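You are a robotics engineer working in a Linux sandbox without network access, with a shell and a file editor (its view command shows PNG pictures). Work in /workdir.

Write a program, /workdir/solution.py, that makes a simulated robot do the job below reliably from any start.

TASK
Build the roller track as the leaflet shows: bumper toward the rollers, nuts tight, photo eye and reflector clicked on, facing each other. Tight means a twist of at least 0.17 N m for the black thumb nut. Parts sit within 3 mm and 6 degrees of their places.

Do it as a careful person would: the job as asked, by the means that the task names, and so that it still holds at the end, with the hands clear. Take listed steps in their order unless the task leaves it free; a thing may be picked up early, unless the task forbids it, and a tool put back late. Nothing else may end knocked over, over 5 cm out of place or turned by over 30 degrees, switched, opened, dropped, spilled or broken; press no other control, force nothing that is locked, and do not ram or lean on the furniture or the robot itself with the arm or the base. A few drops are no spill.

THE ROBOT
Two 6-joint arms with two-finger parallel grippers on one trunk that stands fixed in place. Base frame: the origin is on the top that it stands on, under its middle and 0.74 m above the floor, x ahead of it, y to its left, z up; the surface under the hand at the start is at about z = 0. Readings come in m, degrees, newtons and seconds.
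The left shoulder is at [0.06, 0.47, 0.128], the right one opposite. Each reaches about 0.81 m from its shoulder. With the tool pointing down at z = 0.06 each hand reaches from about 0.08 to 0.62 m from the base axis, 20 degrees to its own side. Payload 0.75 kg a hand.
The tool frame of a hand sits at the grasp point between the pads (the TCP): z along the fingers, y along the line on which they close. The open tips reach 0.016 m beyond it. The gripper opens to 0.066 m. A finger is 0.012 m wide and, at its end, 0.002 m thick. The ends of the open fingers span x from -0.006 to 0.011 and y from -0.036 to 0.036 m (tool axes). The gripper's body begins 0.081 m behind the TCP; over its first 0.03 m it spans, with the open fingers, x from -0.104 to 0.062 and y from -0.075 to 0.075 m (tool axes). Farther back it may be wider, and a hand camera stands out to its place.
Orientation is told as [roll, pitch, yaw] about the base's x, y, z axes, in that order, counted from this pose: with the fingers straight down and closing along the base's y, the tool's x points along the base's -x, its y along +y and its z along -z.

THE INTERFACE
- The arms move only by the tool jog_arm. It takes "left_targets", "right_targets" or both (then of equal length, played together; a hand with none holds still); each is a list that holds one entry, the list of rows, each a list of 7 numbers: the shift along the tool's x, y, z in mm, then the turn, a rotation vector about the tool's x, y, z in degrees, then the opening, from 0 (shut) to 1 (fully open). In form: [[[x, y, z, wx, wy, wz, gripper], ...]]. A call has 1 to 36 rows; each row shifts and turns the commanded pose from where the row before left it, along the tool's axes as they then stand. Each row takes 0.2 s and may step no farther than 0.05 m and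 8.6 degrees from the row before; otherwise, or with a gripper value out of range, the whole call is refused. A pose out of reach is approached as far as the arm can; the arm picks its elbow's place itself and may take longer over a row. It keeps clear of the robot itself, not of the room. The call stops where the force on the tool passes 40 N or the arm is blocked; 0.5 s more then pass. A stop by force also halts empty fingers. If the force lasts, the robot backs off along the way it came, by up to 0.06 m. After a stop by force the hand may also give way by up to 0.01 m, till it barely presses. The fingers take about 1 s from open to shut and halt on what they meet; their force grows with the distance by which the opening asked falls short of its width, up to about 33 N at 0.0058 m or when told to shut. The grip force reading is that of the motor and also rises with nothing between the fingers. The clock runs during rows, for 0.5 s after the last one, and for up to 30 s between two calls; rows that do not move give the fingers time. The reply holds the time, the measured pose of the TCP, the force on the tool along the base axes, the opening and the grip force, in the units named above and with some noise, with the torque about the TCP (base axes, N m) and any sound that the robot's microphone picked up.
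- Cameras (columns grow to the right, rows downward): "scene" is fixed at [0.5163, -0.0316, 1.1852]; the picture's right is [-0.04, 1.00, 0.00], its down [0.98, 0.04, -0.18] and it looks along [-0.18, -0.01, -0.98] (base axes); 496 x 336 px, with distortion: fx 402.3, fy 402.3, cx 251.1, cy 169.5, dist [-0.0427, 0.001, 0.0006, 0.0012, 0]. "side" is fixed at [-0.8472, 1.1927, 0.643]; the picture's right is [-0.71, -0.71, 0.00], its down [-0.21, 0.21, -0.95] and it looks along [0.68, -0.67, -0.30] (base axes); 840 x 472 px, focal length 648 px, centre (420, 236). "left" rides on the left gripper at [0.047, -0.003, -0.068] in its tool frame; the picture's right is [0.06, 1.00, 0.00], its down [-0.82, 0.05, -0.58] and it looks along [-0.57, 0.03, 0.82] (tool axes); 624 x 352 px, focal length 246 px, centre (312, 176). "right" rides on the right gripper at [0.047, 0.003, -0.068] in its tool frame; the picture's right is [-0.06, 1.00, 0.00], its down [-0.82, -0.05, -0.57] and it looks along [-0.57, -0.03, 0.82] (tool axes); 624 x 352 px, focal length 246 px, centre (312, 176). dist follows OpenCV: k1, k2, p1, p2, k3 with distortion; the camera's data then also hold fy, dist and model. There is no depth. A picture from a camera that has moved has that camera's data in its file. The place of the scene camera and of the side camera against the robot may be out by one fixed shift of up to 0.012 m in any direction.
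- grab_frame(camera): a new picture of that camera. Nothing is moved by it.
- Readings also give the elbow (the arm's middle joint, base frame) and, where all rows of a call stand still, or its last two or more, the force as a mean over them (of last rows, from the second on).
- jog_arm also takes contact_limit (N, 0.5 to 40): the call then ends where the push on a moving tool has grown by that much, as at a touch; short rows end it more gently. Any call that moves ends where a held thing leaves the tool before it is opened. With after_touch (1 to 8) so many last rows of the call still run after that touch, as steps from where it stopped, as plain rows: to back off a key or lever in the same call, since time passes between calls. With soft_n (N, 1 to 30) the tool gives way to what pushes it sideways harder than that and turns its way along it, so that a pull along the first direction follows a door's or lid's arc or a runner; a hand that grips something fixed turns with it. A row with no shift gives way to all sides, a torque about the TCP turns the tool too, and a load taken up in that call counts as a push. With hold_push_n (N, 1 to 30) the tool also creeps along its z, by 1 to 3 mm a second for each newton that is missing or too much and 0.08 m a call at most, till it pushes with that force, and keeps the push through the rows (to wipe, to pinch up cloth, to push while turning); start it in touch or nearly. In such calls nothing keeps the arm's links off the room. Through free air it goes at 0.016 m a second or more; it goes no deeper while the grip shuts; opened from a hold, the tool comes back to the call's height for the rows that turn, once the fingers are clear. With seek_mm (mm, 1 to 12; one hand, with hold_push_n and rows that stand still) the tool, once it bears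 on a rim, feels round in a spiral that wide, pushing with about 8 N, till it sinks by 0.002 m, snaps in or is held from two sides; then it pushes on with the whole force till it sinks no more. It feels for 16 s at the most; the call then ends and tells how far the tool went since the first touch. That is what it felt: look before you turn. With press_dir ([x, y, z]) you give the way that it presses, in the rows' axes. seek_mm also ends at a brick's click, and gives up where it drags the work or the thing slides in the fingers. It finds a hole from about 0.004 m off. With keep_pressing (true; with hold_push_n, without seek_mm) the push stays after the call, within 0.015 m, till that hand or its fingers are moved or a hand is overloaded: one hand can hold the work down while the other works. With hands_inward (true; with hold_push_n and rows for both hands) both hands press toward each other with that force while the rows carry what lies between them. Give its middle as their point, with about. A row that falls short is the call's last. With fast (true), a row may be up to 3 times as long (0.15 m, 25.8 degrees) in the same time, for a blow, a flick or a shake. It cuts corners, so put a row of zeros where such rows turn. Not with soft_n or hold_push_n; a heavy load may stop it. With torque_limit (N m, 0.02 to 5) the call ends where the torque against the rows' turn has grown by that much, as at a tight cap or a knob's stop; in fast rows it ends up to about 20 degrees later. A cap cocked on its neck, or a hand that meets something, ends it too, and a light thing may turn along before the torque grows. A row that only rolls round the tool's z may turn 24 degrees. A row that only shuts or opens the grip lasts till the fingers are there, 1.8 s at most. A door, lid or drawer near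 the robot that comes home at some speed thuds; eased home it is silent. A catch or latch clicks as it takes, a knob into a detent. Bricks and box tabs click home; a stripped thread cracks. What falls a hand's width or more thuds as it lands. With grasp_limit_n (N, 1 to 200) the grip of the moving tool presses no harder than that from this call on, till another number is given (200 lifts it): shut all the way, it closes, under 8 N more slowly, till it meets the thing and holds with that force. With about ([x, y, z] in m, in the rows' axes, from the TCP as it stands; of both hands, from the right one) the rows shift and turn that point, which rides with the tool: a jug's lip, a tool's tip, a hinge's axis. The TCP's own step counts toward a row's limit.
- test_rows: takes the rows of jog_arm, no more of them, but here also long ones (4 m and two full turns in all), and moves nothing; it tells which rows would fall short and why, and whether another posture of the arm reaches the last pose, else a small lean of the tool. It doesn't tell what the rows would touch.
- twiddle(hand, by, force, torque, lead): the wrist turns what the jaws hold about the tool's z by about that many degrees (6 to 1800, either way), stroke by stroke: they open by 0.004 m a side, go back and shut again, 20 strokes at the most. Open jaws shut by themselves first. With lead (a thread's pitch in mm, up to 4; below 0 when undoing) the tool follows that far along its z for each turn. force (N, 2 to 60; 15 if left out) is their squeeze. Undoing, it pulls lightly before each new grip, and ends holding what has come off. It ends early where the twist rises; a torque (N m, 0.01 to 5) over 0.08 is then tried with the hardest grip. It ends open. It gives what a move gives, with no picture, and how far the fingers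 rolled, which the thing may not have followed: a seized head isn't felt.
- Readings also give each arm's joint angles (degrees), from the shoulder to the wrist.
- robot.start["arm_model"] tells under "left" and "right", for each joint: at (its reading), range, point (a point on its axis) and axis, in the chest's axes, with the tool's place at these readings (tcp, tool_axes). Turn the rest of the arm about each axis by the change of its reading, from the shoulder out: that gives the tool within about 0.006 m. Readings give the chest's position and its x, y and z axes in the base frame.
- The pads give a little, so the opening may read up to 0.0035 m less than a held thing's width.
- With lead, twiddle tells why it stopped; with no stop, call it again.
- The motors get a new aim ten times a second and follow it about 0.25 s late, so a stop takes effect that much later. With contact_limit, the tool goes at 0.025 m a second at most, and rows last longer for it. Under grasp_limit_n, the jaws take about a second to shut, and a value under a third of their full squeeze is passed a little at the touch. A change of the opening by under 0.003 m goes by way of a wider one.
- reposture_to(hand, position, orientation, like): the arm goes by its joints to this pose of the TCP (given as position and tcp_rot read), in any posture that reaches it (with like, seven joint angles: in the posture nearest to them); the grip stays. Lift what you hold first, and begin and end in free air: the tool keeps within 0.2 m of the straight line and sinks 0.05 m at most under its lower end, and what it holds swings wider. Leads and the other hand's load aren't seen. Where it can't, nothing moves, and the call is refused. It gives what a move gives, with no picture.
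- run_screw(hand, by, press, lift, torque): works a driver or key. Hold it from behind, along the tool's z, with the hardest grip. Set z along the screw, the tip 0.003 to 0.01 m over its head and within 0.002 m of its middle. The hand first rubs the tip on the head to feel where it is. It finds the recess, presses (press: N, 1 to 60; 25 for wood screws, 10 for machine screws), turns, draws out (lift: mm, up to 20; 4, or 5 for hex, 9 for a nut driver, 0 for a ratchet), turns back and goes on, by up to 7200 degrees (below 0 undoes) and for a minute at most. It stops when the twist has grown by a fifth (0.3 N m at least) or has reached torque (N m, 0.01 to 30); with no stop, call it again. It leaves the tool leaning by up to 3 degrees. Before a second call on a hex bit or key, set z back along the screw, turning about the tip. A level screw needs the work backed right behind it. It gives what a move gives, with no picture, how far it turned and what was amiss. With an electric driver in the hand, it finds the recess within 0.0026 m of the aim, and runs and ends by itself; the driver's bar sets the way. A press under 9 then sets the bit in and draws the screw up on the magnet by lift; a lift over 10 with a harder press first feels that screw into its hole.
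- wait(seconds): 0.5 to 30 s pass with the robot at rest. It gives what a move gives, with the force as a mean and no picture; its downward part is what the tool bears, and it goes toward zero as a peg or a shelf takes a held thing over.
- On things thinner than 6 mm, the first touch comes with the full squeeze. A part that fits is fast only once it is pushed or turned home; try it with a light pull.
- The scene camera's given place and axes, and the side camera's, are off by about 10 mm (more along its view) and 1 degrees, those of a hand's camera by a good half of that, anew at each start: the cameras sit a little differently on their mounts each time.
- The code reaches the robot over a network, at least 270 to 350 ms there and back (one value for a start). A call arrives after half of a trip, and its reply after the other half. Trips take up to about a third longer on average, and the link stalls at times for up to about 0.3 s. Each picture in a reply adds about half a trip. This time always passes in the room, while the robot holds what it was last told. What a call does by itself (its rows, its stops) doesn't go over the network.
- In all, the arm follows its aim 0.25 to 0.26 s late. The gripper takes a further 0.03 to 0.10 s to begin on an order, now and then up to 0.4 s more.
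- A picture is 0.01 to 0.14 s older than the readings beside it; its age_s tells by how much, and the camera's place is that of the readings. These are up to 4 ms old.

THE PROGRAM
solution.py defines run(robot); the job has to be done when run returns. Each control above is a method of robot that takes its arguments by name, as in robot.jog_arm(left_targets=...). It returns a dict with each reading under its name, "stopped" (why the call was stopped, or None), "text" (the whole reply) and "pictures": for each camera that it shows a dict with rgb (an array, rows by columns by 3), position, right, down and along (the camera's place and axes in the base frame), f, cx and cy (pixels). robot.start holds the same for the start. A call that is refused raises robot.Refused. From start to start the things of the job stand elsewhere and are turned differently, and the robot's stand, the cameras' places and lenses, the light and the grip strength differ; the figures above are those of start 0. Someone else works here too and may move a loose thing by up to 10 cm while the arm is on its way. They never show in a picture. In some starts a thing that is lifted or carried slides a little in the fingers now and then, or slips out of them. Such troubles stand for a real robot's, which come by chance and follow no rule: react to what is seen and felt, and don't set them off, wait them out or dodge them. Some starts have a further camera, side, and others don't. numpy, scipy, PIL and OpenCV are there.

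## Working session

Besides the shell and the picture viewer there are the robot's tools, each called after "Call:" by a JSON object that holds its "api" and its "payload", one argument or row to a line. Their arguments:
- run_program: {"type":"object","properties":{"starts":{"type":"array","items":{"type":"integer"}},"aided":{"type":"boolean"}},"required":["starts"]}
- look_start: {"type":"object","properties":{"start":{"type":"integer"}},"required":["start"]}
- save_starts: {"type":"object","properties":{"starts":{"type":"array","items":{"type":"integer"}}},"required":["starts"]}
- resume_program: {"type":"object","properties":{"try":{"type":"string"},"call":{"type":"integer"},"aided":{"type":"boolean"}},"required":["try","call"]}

Start 0 reads:
time: 0.0
left_position: [0.3468, 0.0625, 0.2155]
left_tcp_rot: [0.8, 0.6, -0.3]
left_ft_force: [0.3, -0.6, 1.2]
left_moment: [0.05, 0.01, 0.0]
left_opening: 0.0659
left_gripper_force: 0.1
left_joint angles: [54.9, 31.9, 0.0, 45.8, 0.0, 103.3, 54.5]
left_elbow: [0.1797, 0.299, 0.351]
right_position: [0.282, -0.2132, 0.3221]
right_tcp_rot: [-0.6, 0.5, 0.2]
right_ft_force: [0.1, 0.0, -0.8]
right_moment: [0.02, -0.01, 0.02]
right_opening: 0.0659
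right_gripper_force: 0.1
right_joint angles: [49.1, -0.5, 0.0, 72.4, 0.0, 108.9, 48.9]
right_elbow: [0.097, -0.4271, 0.4288]
chest position: [0.0001, -0.0, 0.128]
chest axes: [[1.0, 0.0004, 0.0], [-0.0004, 1.0, 0.0], [0.0, 0.0, 1.0]]
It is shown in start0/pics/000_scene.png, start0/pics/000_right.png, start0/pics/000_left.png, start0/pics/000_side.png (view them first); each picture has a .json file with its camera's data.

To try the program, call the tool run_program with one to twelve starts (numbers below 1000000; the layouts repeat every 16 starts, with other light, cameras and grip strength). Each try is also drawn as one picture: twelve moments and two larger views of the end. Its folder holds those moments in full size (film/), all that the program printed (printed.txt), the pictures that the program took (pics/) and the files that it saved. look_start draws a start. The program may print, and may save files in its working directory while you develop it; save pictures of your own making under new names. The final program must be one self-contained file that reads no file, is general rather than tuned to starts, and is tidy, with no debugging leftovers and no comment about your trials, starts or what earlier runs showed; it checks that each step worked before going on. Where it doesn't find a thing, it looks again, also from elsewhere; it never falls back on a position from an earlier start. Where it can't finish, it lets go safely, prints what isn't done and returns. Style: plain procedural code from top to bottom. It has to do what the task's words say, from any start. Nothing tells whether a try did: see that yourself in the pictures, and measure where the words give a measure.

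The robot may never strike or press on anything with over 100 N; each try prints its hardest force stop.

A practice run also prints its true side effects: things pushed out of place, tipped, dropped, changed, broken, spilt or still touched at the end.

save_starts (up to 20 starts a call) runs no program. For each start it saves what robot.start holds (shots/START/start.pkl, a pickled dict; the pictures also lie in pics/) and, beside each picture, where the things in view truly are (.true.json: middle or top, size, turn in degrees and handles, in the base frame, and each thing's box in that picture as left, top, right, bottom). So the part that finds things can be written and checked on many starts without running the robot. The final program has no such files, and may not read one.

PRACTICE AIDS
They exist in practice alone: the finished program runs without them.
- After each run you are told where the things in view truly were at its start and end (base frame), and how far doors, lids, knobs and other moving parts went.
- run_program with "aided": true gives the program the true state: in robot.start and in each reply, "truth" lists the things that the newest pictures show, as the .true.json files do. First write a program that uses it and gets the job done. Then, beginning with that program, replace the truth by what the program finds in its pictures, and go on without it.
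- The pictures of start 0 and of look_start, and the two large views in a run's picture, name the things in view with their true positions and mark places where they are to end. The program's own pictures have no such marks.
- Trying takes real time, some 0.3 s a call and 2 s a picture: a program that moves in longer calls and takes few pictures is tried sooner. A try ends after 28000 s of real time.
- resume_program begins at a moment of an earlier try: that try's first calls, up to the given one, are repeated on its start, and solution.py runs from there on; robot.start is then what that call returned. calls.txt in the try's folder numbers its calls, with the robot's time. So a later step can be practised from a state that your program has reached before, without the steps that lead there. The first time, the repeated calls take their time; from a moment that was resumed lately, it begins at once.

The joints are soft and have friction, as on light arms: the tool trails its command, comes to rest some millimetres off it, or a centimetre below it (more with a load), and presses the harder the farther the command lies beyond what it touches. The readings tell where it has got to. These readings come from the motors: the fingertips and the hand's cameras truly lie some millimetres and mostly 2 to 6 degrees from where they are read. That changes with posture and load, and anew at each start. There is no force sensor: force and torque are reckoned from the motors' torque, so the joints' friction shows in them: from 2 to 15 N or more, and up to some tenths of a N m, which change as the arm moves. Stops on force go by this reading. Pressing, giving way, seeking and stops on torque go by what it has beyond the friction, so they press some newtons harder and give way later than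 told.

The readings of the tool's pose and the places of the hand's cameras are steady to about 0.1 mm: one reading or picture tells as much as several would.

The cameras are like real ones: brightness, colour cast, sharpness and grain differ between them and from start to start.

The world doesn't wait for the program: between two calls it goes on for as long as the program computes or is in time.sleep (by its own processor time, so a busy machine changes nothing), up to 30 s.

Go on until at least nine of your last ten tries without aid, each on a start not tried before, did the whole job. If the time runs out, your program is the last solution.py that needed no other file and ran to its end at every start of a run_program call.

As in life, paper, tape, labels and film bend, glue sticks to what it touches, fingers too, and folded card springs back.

```bash
cd /workdir; ls -laR . | head -60; nproc; python3 -V; python3 -c "import cv2, scipy, numpy; print(cv2.__version__, scipy.__version__, numpy.__version__)"; cat start0/pics/*.json
```

```text
.:
total 16
drwxr-xr-x  4 agent agent 4096 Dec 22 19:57 .
drwxr-xr-x 22 root  root  4096 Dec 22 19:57 ..
drwxr-xr-x  2 agent agent 4096 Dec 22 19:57 pics
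drwxr-xr-x  3 agent agent 4096 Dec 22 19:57 start0

./pics:
total 8
drwxr-xr-x 2 agent agent 4096 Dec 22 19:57 .
drwxr-xr-x 4 agent agent 4096 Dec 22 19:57 ..

./start0:
total 12
drwxr-xr-x 3 agent agent 4096 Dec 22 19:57 .
drwxr-xr-x 4 agent agent 4096 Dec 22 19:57 ..
drwxr-xr-x 2 agent agent 4096 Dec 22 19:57 pics

./start0/pics:
total 1548
drwxr-xr-x 2 agent agent   4096 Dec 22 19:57 .
drwxr-xr-x 3 agent agent   4096 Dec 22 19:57 ..
-rw-r--r-- 1 agent agent    197 Jan  1  1970 000_left.json
-rw-r--r-- 1 agent agent 355841 Jan  1  1970 000_left.png
-rw-r--r-- 1 agent agent    199 Jan  1  1970 000_right.json
-rw-r--r-- 1 agent agent 313032 Jan  1  1970 000_right.png
-rw-r--r-- 1 agent agent    273 Jan  1  1970 000_scene.json
-rw-r--r-- 1 agent agent 248124 Jan  1  1970 000_scene.png
-rw-r--r-- 1 agent agent    196 Jan  1  1970 000_side.json
-rw-r--r-- 1 agent agent 638086 Jan  1  1970 000_side.png
2
Python 3.13.15
4.12.0 1.16.1 2.3.5
{"position": [0.3003, 0.0581, 0.2851], "right": [-0.0551, 0.9984, 0.014], "down": [0.8228, 0.0375, 0.5671], "along": [0.5656, 0.0428, -0.8235], "f": 246.2, "cx": 312.0, "cy": 176.0, "age_s": 0.048}{"position": [0.236, -0.2102, 0.3902], "right": [0.0555, 0.9984, -0.0121], "down": [0.822, -0.0389, 0.5681], "along": [0.5667, -0.0414, -0.8229], "f": 246.2, "cx": 312.0, "cy": 176.0, "age_s": 0.032}{"position": [0.5163, -0.0316, 1.1852], "right": [-0.0407, 0.9992, 0.0], "down": [0.9822, 0.04, -0.1836], "along": [-0.1835, -0.0075, -0.983], "f": 402.3, "cx": 251.1, "cy": 169.5, "fy": 402.3, "dist": [-0.0427, 0.001, 0.0006, 0.0012, 0], "model": "radial", "age_s": 0.036}{"position": [-0.8472, 1.1927, 0.643], "right": [-0.7059, -0.7083, 0.0], "down": [-0.2147, 0.214, -0.953], "along": [0.675, -0.6727, -0.3031], "f": 648.4, "cx": 420.0, "cy": 236.0, "age_s":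 0.035}
```

View /workdir/start0/pics/000_scene.png

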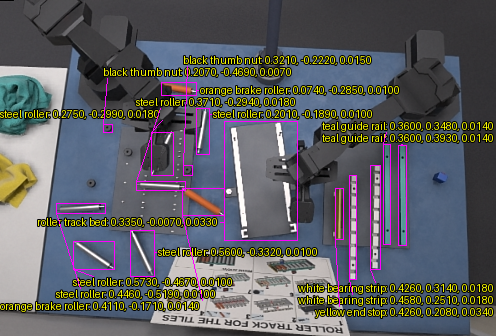

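View /workdir/start0/pics/000_right.png

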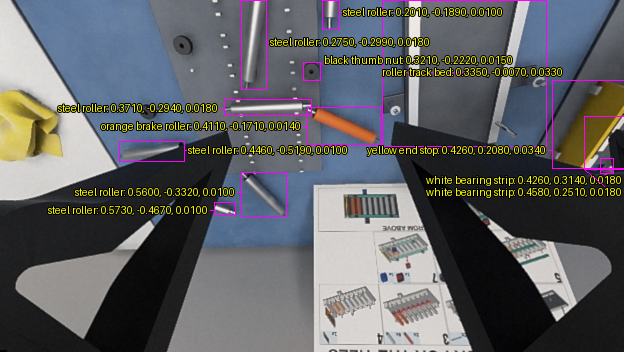

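View /workdir/start0/pics/000_left.png

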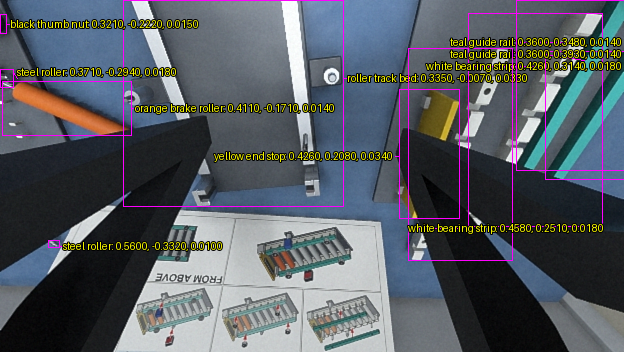

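View /workdir/start0/pics/000_side.png

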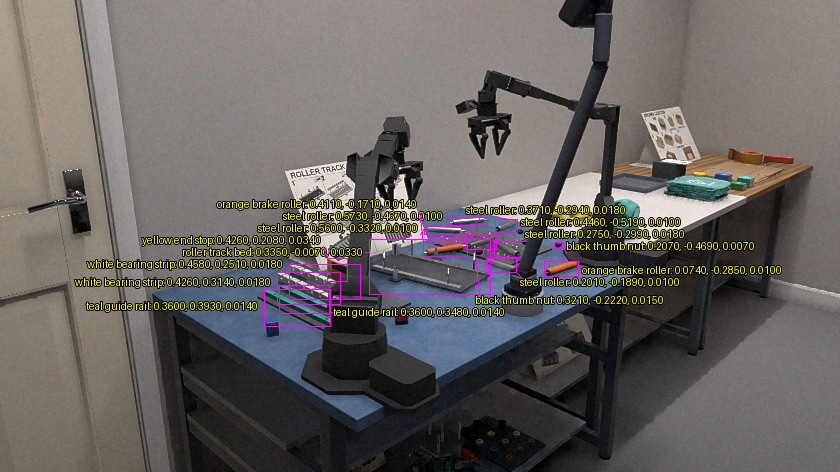

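Call:
{"api": "save_starts", "payload": {
  "starts": [0,1,2,3,4,5,6,7,8,9,10,11,12,13,14,15]
}}

```text
shots/0: start.pkl, pics/000_scene.true.json, pics/000_right.true.json, pics/000_left.true.json, pics/000_side.true.json
shots/1: start.pkl, pics/000_scene.true.json, pics/000_right.true.json, pics/000_left.true.json, pics/000_side.true.json
shots/2: start.pkl, pics/000_scene.true.json, pics/000_right.true.json, pics/000_left.true.json, pics/000_side.true.json
shots/3: start.pkl, pics/000_scene.true.json, pics/000_right.true.json, pics/000_left.true.json, pics/000_side.true.json
shots/4: start.pkl, pics/000_scene.true.json, pics/000_right.true.json, pics/000_left.true.json, pics/000_side.true.json
shots/5: start.pkl, pics/000_scene.true.json, pics/000_right.true.json, pics/000_left.true.json, pics/000_side.true.json
shots/6: start.pkl, pics/000_scene.true.json, pics/000_right.true.json, pics/000_left.true.json, pics/000_side.true.json
shots/7: start.pkl, pics/000_scene.true.json, pics/000_right.true.json, pics/000_left.true.json, pics/000_side.true.json
shots/8: start.pkl, pics/000_scene.true.json, pics/000_right.true.json, pics/000_left.true.json, pics/000_side.true.json
shots/9: start.pkl, pics/000_scene.true.json, pics/000_right.true.json, pics/000_left.true.json, pics/000_side.true.json
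shots/10: start.pkl, pics/000_scene.true.json, pics/000_right.true.json, pics/000_left.true.json, pics/000_side.true.json
shots/11: start.pkl, pics/000_scene.true.json, pics/000_right.true.json, pics/000_left.true.json, pics/000_side.true.json
shots/12: start.pkl, pics/000_scene.true.json, pics/000_right.true.json, pics/000_left.true.json, pics/000_side.true.json
shots/13: start.pkl, pics/000_scene.true.json, pics/000_right.true.json, pics/000_left.true.json, pics/000_side.true.json
shots/14: start.pkl, pics/000_scene.true.json, pics/000_right.true.json, pics/000_left.true.json, pics/000_side.true.json
shots/15: start.pkl, pics/000_scene.true.json, pics/000_right.true.json, pics/000_left.true.json, pics/000_side.true.json
```

```bash
cd /workdir; ls shots/0 shots/0/pics; cat shots/0/pics/000_scene.true.json; echo; python3 -c "
import pickle
d=pickle.load(open('shots/0/start.pkl','rb'))
for k,v in d.items():
    if k=='pictures':
        for c,p in v.items(): print(c,{a:(b.shape if hasattr(b,'shape') and a=='rgb' else b) for a,b in p.items()})
    else: print(k,v)
"
```

```text
shots/0:
pics
start.pkl

shots/0/pics:
000_left.json
000_left.png
000_left.true.json
000_right.json
000_right.png
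000_right.true.json
000_scene.json
000_scene.png
000_scene.true.json
000_side.json
000_side.png
000_side.true.json
{"time_s": 0.0, "things": [{"name": "roller track bed", "centre": [0.335, -0.007, 0.033], "size": [0.327, 0.22, 0.066], "yaw": 9.0, "tilt": 0, "foot_top_z": [0.0, 0.066], "box": [224, 121, 297, 240]}, {"name": "white bearing strip", "centre": [0.426, 0.314, 0.018], "size": [0.285, 0.014, 0.02], "yaw": 178.0, "tilt": 0, "foot_top_z": [0.008, 0.028], "box": [370, 165, 380, 269]}, {"name": "teal guide rail", "centre": [0.36, 0.393, 0.014], "size": [0.285, 0.014, 0.012], "yaw": 0.0, "tilt": 0, "foot_top_z": [0.008, 0.02], "box": [398, 145, 406, 245]}, {"name": "white bearing strip", "centre": [0.458, 0.251, 0.018], "size": [0.285, 0.014, 0.02], "yaw": 0.0, "tilt": 0, "foot_top_z": [0.008, 0.028], "box": [349, 175, 356, 279]}, {"name": "teal guide rail", "centre": [0.36, 0.348, 0.014], "size": [0.285, 0.014, 0.012], "yaw": 0.0, "tilt": 0, "foot_top_z": [0.008, 0.02], "box": [383, 144, 390, 244]}, {"name": "steel roller", "centre": [0.275, -0.299, 0.018], "size": [0.02, 0.138, 0.02], "yaw": -110.0, "tilt": 11, "foot_top_z": [0.006, 0.03], "box": [151, 132, 173, 175]}, {"name": "steel roller", "centre": [0.201, -0.189, 0.01], "size": [0.02, 0.138, 0.02], "yaw": 85.0, "tilt": 0, "foot_top_z": [0.0, 0.02], "box": [196, 108, 209, 154]}, {"name": "steel roller", "centre": [0.573, -0.467, 0.01], "size": [0.02, 0.138, 0.02], "yaw": 151.0, "tilt": 0, "foot_top_z": [0.0, 0.02], "box": [73, 241, 114, 269]}, {"name": "steel roller", "centre": [0.371, -0.294, 0.018], "size": [0.02, 0.138, 0.02], "yaw": 0.0, "tilt": 5, "foot_top_z": [0.007, 0.029], "box": [136, 181, 185, 190]}, {"name": "steel roller", "centre": [0.56, -0.332, 0.01], "size": [0.02, 0.138, 0.02], "yaw": -57.0,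 "tilt": 101, "foot_top_z": [-0.002, 0.023], "box": [130, 230, 154, 276]}, {"name": "steel roller", "centre": [0.446, -0.519, 0.01], "size": [0.02, 0.138, 0.02], "yaw": -173.0, "tilt": 0, "foot_top_z": [0.0, 0.02], "box": [56, 203, 105, 213]}, {"name": "orange brake roller", "centre": [0.074, -0.285, 0.01], "size": [0.02, 0.138, 0.02], "yaw": 172.0, "tilt": 0, "foot_top_z": [0.0, 0.02], "box": [161, 82, 196, 95]}, {"name": "orange brake roller", "centre": [0.411, -0.171, 0.014], "size": [0.02, 0.138, 0.02], "yaw": 178.0, "tilt": 99, "foot_top_z": [-0.003, 0.031], "box": [182, 188, 224, 215]}, {"name": "yellow end stop", "centre": [0.426, 0.208, 0.034], "size": [0.012, 0.136, 0.052], "yaw": -90.0, "tilt": 0, "foot_top_z": [0.008, 0.06], "box": [335, 188, 343, 239]}, {"name": "black thumb nut", "centre": [0.207, -0.469, 0.007], "size": [0.024, 0.024, 0.013], "yaw": 162.0, "tilt": 0, "foot_top_z": [0.0, 0.013], "box": [103, 124, 112, 132]}, {"name": "black thumb nut", "centre": [0.321, -0.222, 0.015], "size": [0.024, 0.024, 0.013], "yaw": -150.0, "tilt": 0, "foot_top_z": [0.008, 0.021], "box": [183, 165, 192, 175]}]}
stopped None
text time: 0.0
left_position: [0.3468, 0.0625, 0.2155]
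left_tcp_rot: [0.8, 0.6, -0.3]
left_ft_force: [0.3, -0.6, 1.2]
left_moment: [0.05, 0.01, 0.0]
left_opening: 0.0659
left_gripper_force: 0.1
left_joint angles: [54.9, 31.9, 0.0, 45.8, 0.0, 103.3, 54.5]
left_elbow: [0.1797, 0.299, 0.351]
right_position: [0.282, -0.2132, 0.3221]
right_tcp_rot: [-0.6, 0.5, 0.2]
right_ft_force: [0.1, 0.0, -0.8]
right_moment: [0.02, -0.01, 0.02]
right_opening: 0.0659
right_gripper_force: 0.1
right_joint angles: [49.1, -0.5, 0.0, 72.4, 0.0, 108.9, 48.9]
right_elbow: [0.097, -0.4271, 0.4288]
chest position: [0.0001, -0.0, 0.128]
chest axes: [[1.0, 0.0004, 0.0], [-0.0004, 1.0, 0.0], [0.0, 0.0, 1.0]]
time 0.0
left_position [0.3468, 0.0625, 0.2155]
left_tcp_rot [0.8, 0.6, -0.3]
left_ft_force [0.3, -0.6, 1.2]
left_moment [0.05, 0.01, 0.0]
left_opening 0.0659
left_gripper_force 0.1
left_joint angles [54.9, 31.9, 0.0, 45.8, 0.0, 103.3, 54.5]
left_elbow [0.1797, 0.299, 0.351]
right_position [0.282, -0.2132, 0.3221]
right_tcp_rot [-0.6, 0.5, 0.2]
right_ft_force [0.1, 0.0, -0.8]
right_moment [0.02, -0.01, 0.02]
right_opening 0.0659
right_gripper_force 0.1
right_joint angles [49.1, -0.5, 0.0, 72.4, 0.0, 108.9, 48.9]
right_elbow [0.097, -0.4271, 0.4288]
chest position [0.0001, -0.0, 0.128]
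chest axes [[1.0, 0.0004, 0.0], [-0.0004, 1.0, 0.0], [0.0, 0.0, 1.0]]
scene {'position': array([ 0.5163, -0.0316,  1.1852]), 'right': array([-0.0407,  0.9992,  0.    ]), 'down': array([ 0.9822,  0.04  , -0.1836]), 'along': array([-0.1835, -0.0075, -0.983 ]), 'f': 402.3, 'cx': 251.1, 'cy': 169.5, 'fy': 402.3, 'dist': array([-0.0427,  0.001 ,  0.0006,  0.0012,  0.    ]), 'model': 'radial', 'age_s': 0.036, 'rgb': (336, 496, 3)}
right {'position': array([ 0.236 , -0.2102,  0.3902]), 'right': array([ 0.0555,  0.9984, -0.0121]), 'down': array([ 0.822 , -0.0389,  0.5681]), 'along': array([ 0.5667, -0.0414, -0.8229]), 'f': 246.2, 'cx': 312.0, 'cy': 176.0, 'age_s': 0.032, 'rgb': (352, 624, 3)}
left {'position': array([0.3003, 0.0581, 0.2851]), 'right': array([-0.0551,  0.9984,  0.014 ]), 'down': array([0.8228, 0.0375, 0.5671]), 'along': array([ 0.5656,  0.0428, -0.8235]), 'f': 246.2, 'cx': 312.0, 'cy': 176.0, 'age_s': 0.048, 'rgb': (352, 624, 3)}
side {'position': array([-0.8472,  1.1927,  0.643 ]), 'right': array([-0.7059, -0.7083,  0.    ]), 'down': array([-0.2147,  0.214 , -0.953 ]), 'along': array([ 0.675 , -0.6727, -0.3031]), 'f': 648.4, 'cx': 420.0, 'cy': 236.0, 'age_s': 0.035, 'rgb': (472, 840, 3)}
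arm_model {'left': {'at': [54.87, 31.9, 0.0, 45.81, 0.04, 103.33, 54.51], 'range': [[-175.0, 175.0], [-104.0, 70.0], [0.0, 0.0], [2.0, 178.0], [-175.0, 175.0], [-105.0, 126.0], [-175.0, 175.0]], 'point': [[0.06, 0.47, -0.048], [0.06, 0.47, 0.0], [0.06, 0.47, 0.0], [0.1803, 0.299, 0.2233], [0.2927, 0.1392, 0.2658], [0.349, 0.0592, 0.2871], [0.3478, 0.0608, 0.1824]], 'axis': [[0.0, 0.0, -1.0], [0.8179, 0.5754, 0.0], [0.0, 0.0, 0.0], [0.8179, 0.5754, 0.0], [-0.5622, 0.7992, -0.2128], [0.818, 0.5753, -0.0006], [0.011, -0.0146, 0.9998]], 'slides': [False, False, False, False, False, False, False], 'tcp': [0.3468, 0.0621, 0.0874], 'tool_axes': [[-0.9999, 0.0056, 0.0103], [0.0058, 0.9999, 0.0145], [-0.0102, 0.0146, -0.9998]]}, 'right': {'at': [49.14, -0.48, 0.0, 72.38, 0.02, 108.91, 48.91], 'range': [[-175.0, 175.0], [-104.0, 70.0], [0.0, 0.0], [2.0, 178.0], [-175.0, 175.0], [-105.0, 126.0], [-175.0, 175.0]], 'point': [[0.06, -0.47, -0.048], [0.06, -0.47, 0.0], [0.06, -0.47, 0.0], [0.0973, -0.4268, 0.3005], [0.2217, -0.2831, 0.3626], [0.2839, -0.2112, 0.3937], [0.2829, -0.2123, 0.2889]], 'axis': [[0.0, 0.0, 1.0], [-0.7563, 0.6543, 0.0], [0.0, 0.0, 0.0], [-0.7563, 0.6543, 0.0], [0.6219, 0.7189, 0.3105], [-0.7563, 0.6542, 0.0003], [-0.0096, -0.0107, -0.9999]], 'slides': [False, False, False, False, False, False, False], 'tcp': [0.2821, -0.2133, 0.194], 'tool_axes': [[-1.0, -0.0032, 0.0088], [-0.0033, 0.9999, -0.0107], [-0.0088, -0.0107, -0.9999]]}}
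```

```bash
cd /workdir; mkdir -p v tools; cat > tools/up.py <<'E'
import sys
from PIL import Image
# up.py in out scale [l t r b]
im=Image.open(sys.argv[1]).convert('RGB'); s=float(sys.argv[3])
if len(sys.argv)>4: im=im.crop(tuple(int(a) for a in sys.argv[4:8]))
im.resize((int(im.width*s),int(im.height*s)),Image.BICUBIC).save(sys.argv[2])
E
python3 tools/up.py shots/0/pics/000_scene.png v/a.png 3;  python3 tools/up.py shots/0/pics/000_left.png v/b.png 2.5; python3 tools/up.py shots/0/pics/000_right.png v/c.png 2.5
```

```text
(no output)
```

View /workdir/v/a.png

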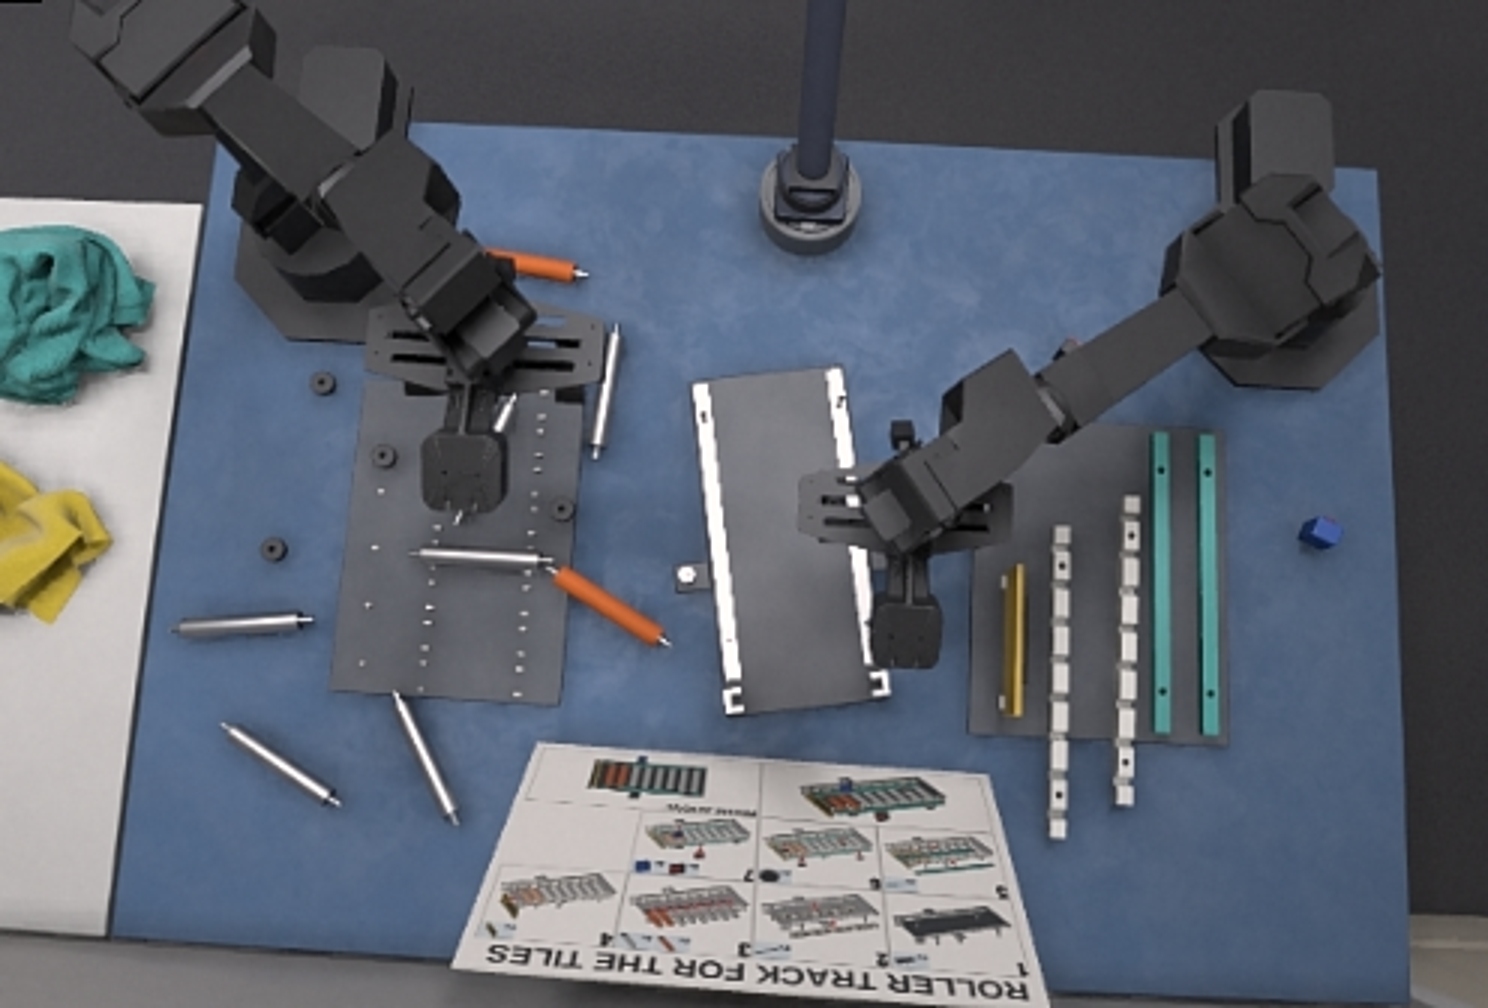

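View /workdir/v/b.png

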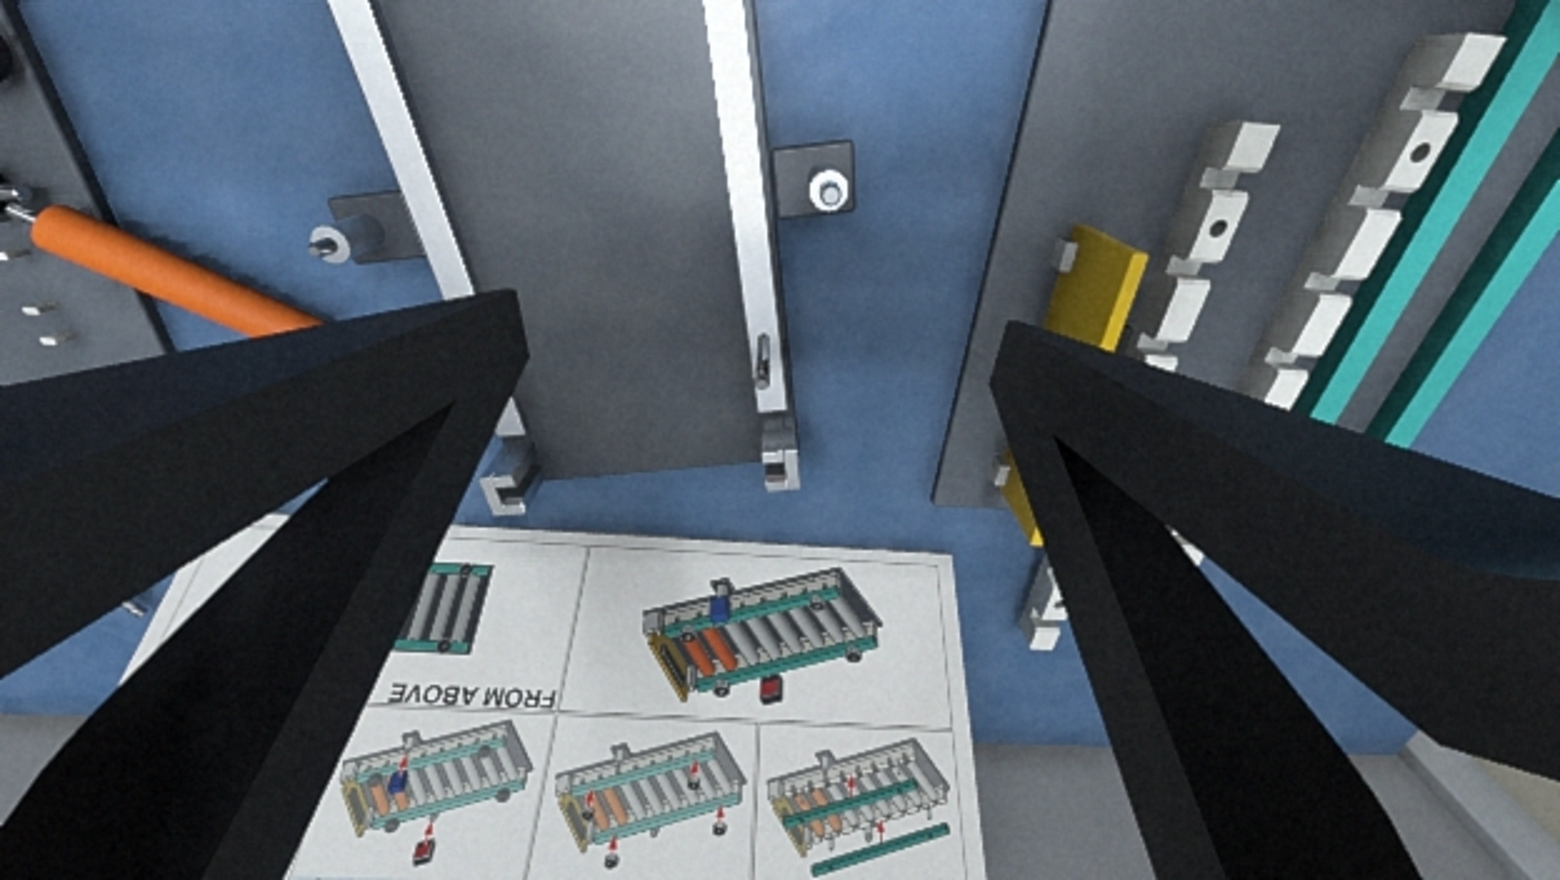

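View /workdir/v/c.png

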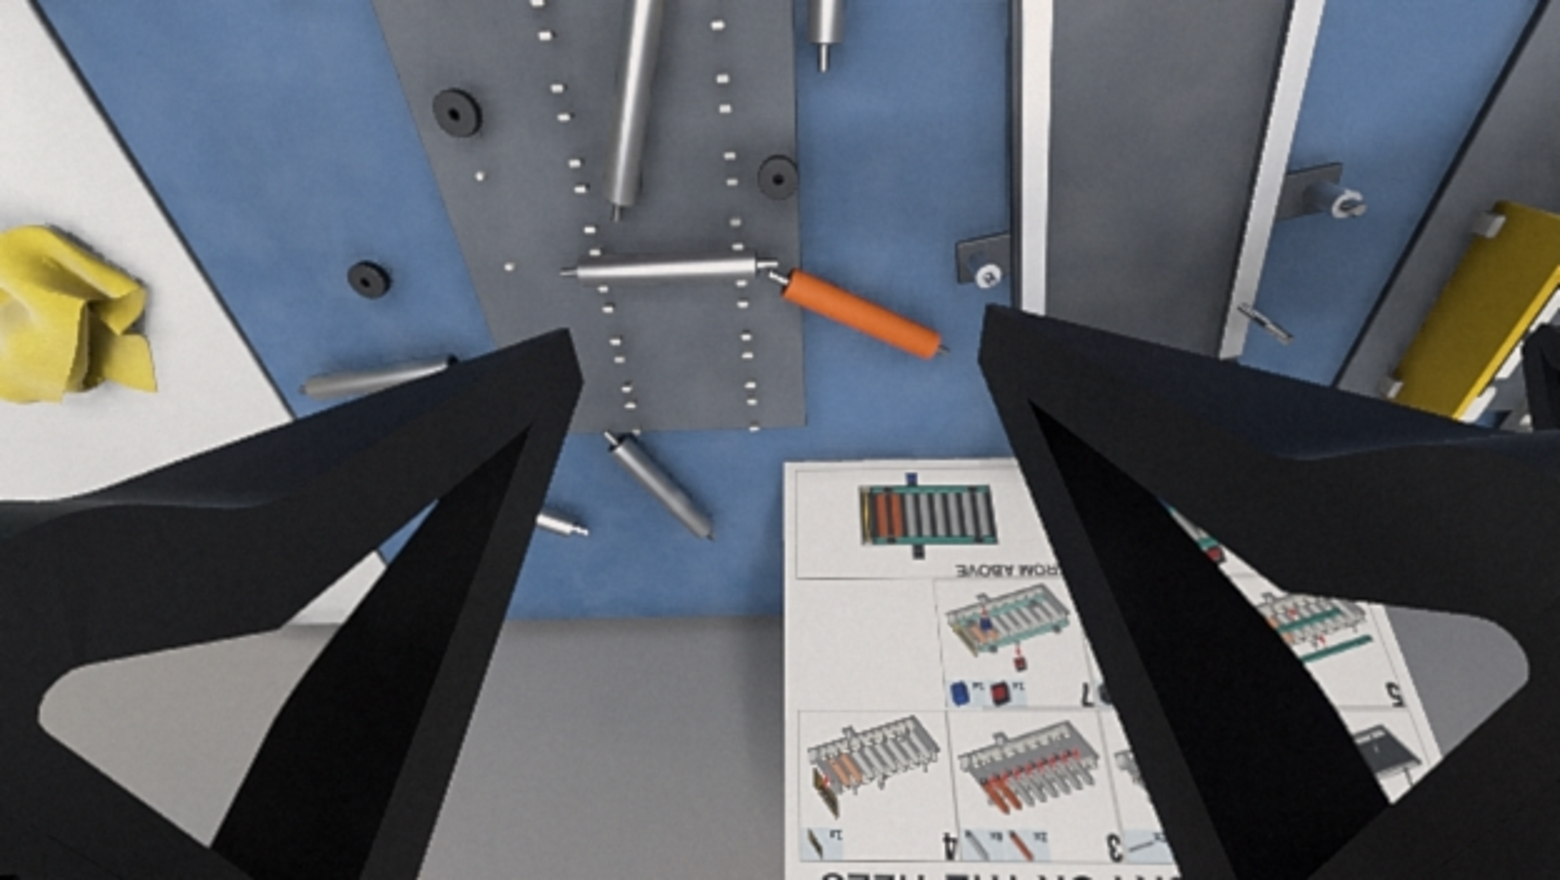

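```bash
cd /workdir; python3 -c "
from PIL import Image
for g in range(4):
    W=Image.new('RGB',(496*2*2,336*2*2))
    for i in range(4):
        im=Image.open(f'shots/{g*4+i}/pics/000_scene.png').convert('RGB'); print(im.size)
        W.paste(im.resize((992,672),Image.BICUBIC),((i%2)*992,(i//2)*672))
    W.save(f'v/g{g}.png')
"; cat > tools/tr.py <<'E'
import json,glob,sys
for s in sys.argv[1:]:
    seen={}
    for f in sorted(glob.glob(f'shots/{s}/pics/*.true.json')):
        for t in json.load(open(f))['things']:
            seen[(t['name'],tuple(t['centre']))]=t
    print('start',s)
    for k,t in sorted(seen.items()): print('  ',{a:b for a,b in t.items() if a!='box'})
E
python3 tools/tr.py 0 1 2
```

```text
(496, 336)
(496, 336)
(496, 336)
(496, 336)
(496, 336)
(496, 336)
(496, 336)
(496, 336)
(496, 336)
(496, 336)
(496, 336)
(496, 336)
(496, 336)
(496, 336)
(496, 336)
(496, 336)
start 0
   {'name': 'black thumb nut', 'centre': [0.207, -0.469, 0.007], 'size': [0.024, 0.024, 0.013], 'yaw': 162.0, 'tilt': 0, 'foot_top_z': [0.0, 0.013]}
   {'name': 'black thumb nut', 'centre': [0.321, -0.222, 0.015], 'size': [0.024, 0.024, 0.013], 'yaw': -150.0, 'tilt': 0, 'foot_top_z': [0.008, 0.021]}
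   {'name': 'orange brake roller', 'centre': [0.074, -0.285, 0.01], 'size': [0.02, 0.138, 0.02], 'yaw': 172.0, 'tilt': 0, 'foot_top_z': [0.0, 0.02]}
   {'name': 'orange brake roller', 'centre': [0.411, -0.171, 0.014], 'size': [0.02, 0.138, 0.02], 'yaw': 178.0, 'tilt': 99, 'foot_top_z': [-0.003, 0.031]}
   {'name': 'roller track bed', 'centre': [0.335, -0.007, 0.033], 'size': [0.327, 0.22, 0.066], 'yaw': 9.0, 'tilt': 0, 'foot_top_z': [0.0, 0.066]}
   {'name': 'steel roller', 'centre': [0.201, -0.189, 0.01], 'size': [0.02, 0.138, 0.02], 'yaw': 85.0, 'tilt': 0, 'foot_top_z': [0.0, 0.02]}
   {'name': 'steel roller', 'centre': [0.275, -0.299, 0.018], 'size': [0.02, 0.138, 0.02], 'yaw': -110.0, 'tilt': 11, 'foot_top_z': [0.006, 0.03]}
   {'name': 'steel roller', 'centre': [0.371, -0.294, 0.018], 'size': [0.02, 0.138, 0.02], 'yaw': 0.0, 'tilt': 5, 'foot_top_z': [0.007, 0.029]}
   {'name': 'steel roller', 'centre': [0.446, -0.519, 0.01], 'size': [0.02, 0.138, 0.02], 'yaw': -173.0, 'tilt': 0, 'foot_top_z': [0.0, 0.02]}
   {'name': 'steel roller', 'centre': [0.56, -0.332, 0.01], 'size': [0.02, 0.138, 0.02], 'yaw': -57.0, 'tilt': 101, 'foot_top_z': [-0.002, 0.023]}
   {'name': 'steel roller', 'centre': [0.573, -0.467, 0.01], 'size': [0.02, 0.138, 0.02], 'yaw': 151.0, 'tilt': 0, 'foot_top_z': [0.0, 0.02]}
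   {'name': 'teal guide rail', 'centre': [0.36, 0.348, 0.014], 'size': [0.285, 0.014, 0.012], 'yaw': 0.0, 'tilt': 0, 'foot_top_z': [0.008, 0.02]}
   {'name': 'teal guide rail', 'centre': [0.36, 0.393, 0.014], 'size': [0.285, 0.014, 0.012], 'yaw': 0.0, 'tilt': 0, 'foot_top_z': [0.008, 0.02]}
   {'name': 'white bearing strip', 'centre': [0.426, 0.314, 0.018], 'size': [0.285, 0.014, 0.02], 'yaw': 178.0, 'tilt': 0, 'foot_top_z': [0.008, 0.028]}
   {'name': 'white bearing strip', 'centre': [0.458, 0.251, 0.018], 'size': [0.285, 0.014, 0.02], 'yaw': 0.0, 'tilt': 0, 'foot_top_z': [0.008, 0.028]}
   {'name': 'yellow end stop', 'centre': [0.426, 0.208, 0.034], 'size': [0.012, 0.136, 0.052], 'yaw': -90.0, 'tilt': 0, 'foot_top_z': [0.008, 0.06]}
start 1
   {'name': 'black thumb nut', 'centre': [0.171, -0.352, 0.007], 'size': [0.024, 0.024, 0.013], 'yaw': 37.0, 'tilt': 0, 'foot_top_z': [0.0, 0.013]}
   {'name': 'black thumb nut', 'centre': [0.504, -0.336, 0.015], 'size': [0.024, 0.024, 0.013], 'yaw': 112.0, 'tilt': 0, 'foot_top_z': [0.008, 0.021]}
   {'name': 'orange brake roller', 'centre': [0.3, -0.311, 0.018], 'size': [0.02, 0.138, 0.02], 'yaw': 0.0, 'tilt': 4, 'foot_top_z': [0.007, 0.029]}
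   {'name': 'orange brake roller', 'centre': [0.452, -0.31, 0.018], 'size': [0.02, 0.138, 0.02], 'yaw': 0.0, 'tilt': 4, 'foot_top_z': [0.007, 0.029]}
   {'name': 'roller track bed', 'centre': [0.306, 0.015, 0.033], 'size': [0.327, 0.22, 0.066], 'yaw': 17.0, 'tilt': 0, 'foot_top_z': [0.0, 0.066]}
   {'name': 'steel roller', 'centre': [0.077, -0.304, 0.01], 'size': [0.02, 0.138, 0.02], 'yaw': 42.0, 'tilt': 0, 'foot_top_z': [0.0, 0.02]}
   {'name': 'steel roller', 'centre': [0.224, -0.172, 0.01], 'size': [0.02, 0.138, 0.02], 'yaw': -87.0, 'tilt': 0, 'foot_top_z': [0.0, 0.02]}
   {'name': 'steel roller', 'centre': [0.262, -0.311, 0.018], 'size': [0.02, 0.138, 0.02], 'yaw': 0.0, 'tilt': 4, 'foot_top_z': [0.007, 0.029]}
   {'name': 'steel roller', 'centre': [0.287, -0.505, 0.01], 'size': [0.02, 0.138, 0.02], 'yaw': 99.0, 'tilt': 0, 'foot_top_z': [0.0, 0.02]}
   {'name': 'steel roller', 'centre': [0.376, -0.311, 0.018], 'size': [0.02, 0.138, 0.02], 'yaw': 0.0, 'tilt': 4, 'foot_top_z': [0.007, 0.029]}
   {'name': 'steel roller', 'centre': [0.605, -0.249, 0.01], 'size': [0.02, 0.138, 0.02], 'yaw': -173.0, 'tilt': 0, 'foot_top_z': [0.0, 0.02]}
   {'name': 'teal guide rail', 'centre': [0.327, 0.365, 0.014], 'size': [0.285, 0.014, 0.012], 'yaw': 0.0, 'tilt': 0, 'foot_top_z': [0.008, 0.02]}
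   {'name': 'teal guide rail', 'centre': [0.397, 0.416, 0.014], 'size': [0.285, 0.014, 0.012], 'yaw': 5.0, 'tilt': 0, 'foot_top_z': [0.008, 0.02]}
   {'name': 'white bearing strip', 'centre': [0.326, 0.275, 0.018], 'size': [0.285, 0.014, 0.02], 'yaw': 0.0, 'tilt': 0, 'foot_top_z': [0.008, 0.028]}
   {'name': 'white bearing strip', 'centre': [0.449, 0.503, 0.01], 'size': [0.285, 0.014, 0.02], 'yaw': 0.0, 'tilt': 0, 'foot_top_z': [0.0, 0.02]}
   {'name': 'yellow end stop', 'centre': [0.392, 0.225, 0.034], 'size': [0.012, 0.136, 0.052], 'yaw': -90.0, 'tilt': 0, 'foot_top_z': [0.008, 0.06]}
start 2
   {'name': 'black thumb nut', 'centre': [0.186, -0.38, 0.015], 'size': [0.024, 0.024, 0.013], 'yaw': -16.0, 'tilt': 0, 'foot_top_z': [0.008, 0.021]}
   {'name': 'black thumb nut', 'centre': [0.271, -0.459, 0.007], 'size': [0.024, 0.024, 0.013], 'yaw': 92.0, 'tilt': 0, 'foot_top_z': [0.0, 0.013]}
   {'name': 'orange brake roller', 'centre': [0.397, -0.244, 0.018], 'size': [0.02, 0.138, 0.02], 'yaw': 0.0, 'tilt': 4, 'foot_top_z': [0.007, 0.029]}
   {'name': 'orange brake roller', 'centre': [0.557, -0.323, 0.01], 'size': [0.02, 0.138, 0.02], 'yaw': 30.0, 'tilt': 0, 'foot_top_z': [0.0, 0.02]}
   {'name': 'roller track bed', 'centre': [0.28, 0.054, 0.033], 'size': [0.327, 0.22, 0.066], 'yaw': 180.0, 'tilt': 0, 'foot_top_z': [0.0, 0.066]}
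   {'name': 'steel roller', 'centre': [0.025, -0.129, 0.01], 'size': [0.02, 0.138, 0.02], 'yaw': -91.0, 'tilt': 0, 'foot_top_z': [0.0, 0.02]}
   {'name': 'steel roller', 'centre': [0.283, -0.244, 0.018], 'size': [0.02, 0.138, 0.02], 'yaw': 0.0, 'tilt': 4, 'foot_top_z': [0.007, 0.029]}
   {'name': 'steel roller', 'centre': [0.354, -0.108, 0.01], 'size': [0.02, 0.138, 0.02], 'yaw': 109.0, 'tilt': 0, 'foot_top_z': [0.0, 0.02]}
   {'name': 'steel roller', 'centre': [0.359, -0.244, 0.018], 'size': [0.02, 0.138, 0.02], 'yaw': 0.0, 'tilt': 4, 'foot_top_z': [0.007, 0.029]}
   {'name': 'steel roller', 'centre': [0.435, -0.244, 0.018], 'size': [0.02, 0.138, 0.02], 'yaw': 0.0, 'tilt': 4, 'foot_top_z': [0.007, 0.029]}
   {'name': 'steel roller', 'centre': [0.462, -0.424, 0.01], 'size': [0.02, 0.138, 0.02], 'yaw': -89.0, 'tilt': 0, 'foot_top_z': [0.0, 0.02]}
   {'name': 'teal guide rail', 'centre': [0.309, 0.551, 0.006], 'size': [0.285, 0.014, 0.012], 'yaw': -16.0, 'tilt': 0, 'foot_top_z': [0.0, 0.012]}
   {'name': 'teal guide rail', 'centre': [0.342, 0.416, 0.014], 'size': [0.285, 0.014, 0.012], 'yaw': 4.0, 'tilt': 0, 'foot_top_z': [0.008, 0.02]}
   {'name': 'white bearing strip', 'centre': [0.302, 0.318, 0.018], 'size': [0.285, 0.014, 0.02], 'yaw': 0.0, 'tilt': 0, 'foot_top_z': [0.008, 0.028]}
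   {'name': 'white bearing strip', 'centre': [0.302, 0.363, 0.018], 'size': [0.285, 0.014, 0.02], 'yaw': 0.0, 'tilt': 0, 'foot_top_z': [0.008, 0.028]}
   {'name': 'yellow end stop', 'centre': [0.368, 0.268, 0.034], 'size': [0.012, 0.136, 0.052], 'yaw': -90.0, 'tilt': 0, 'foot_top_z': [0.008, 0.06]}
```

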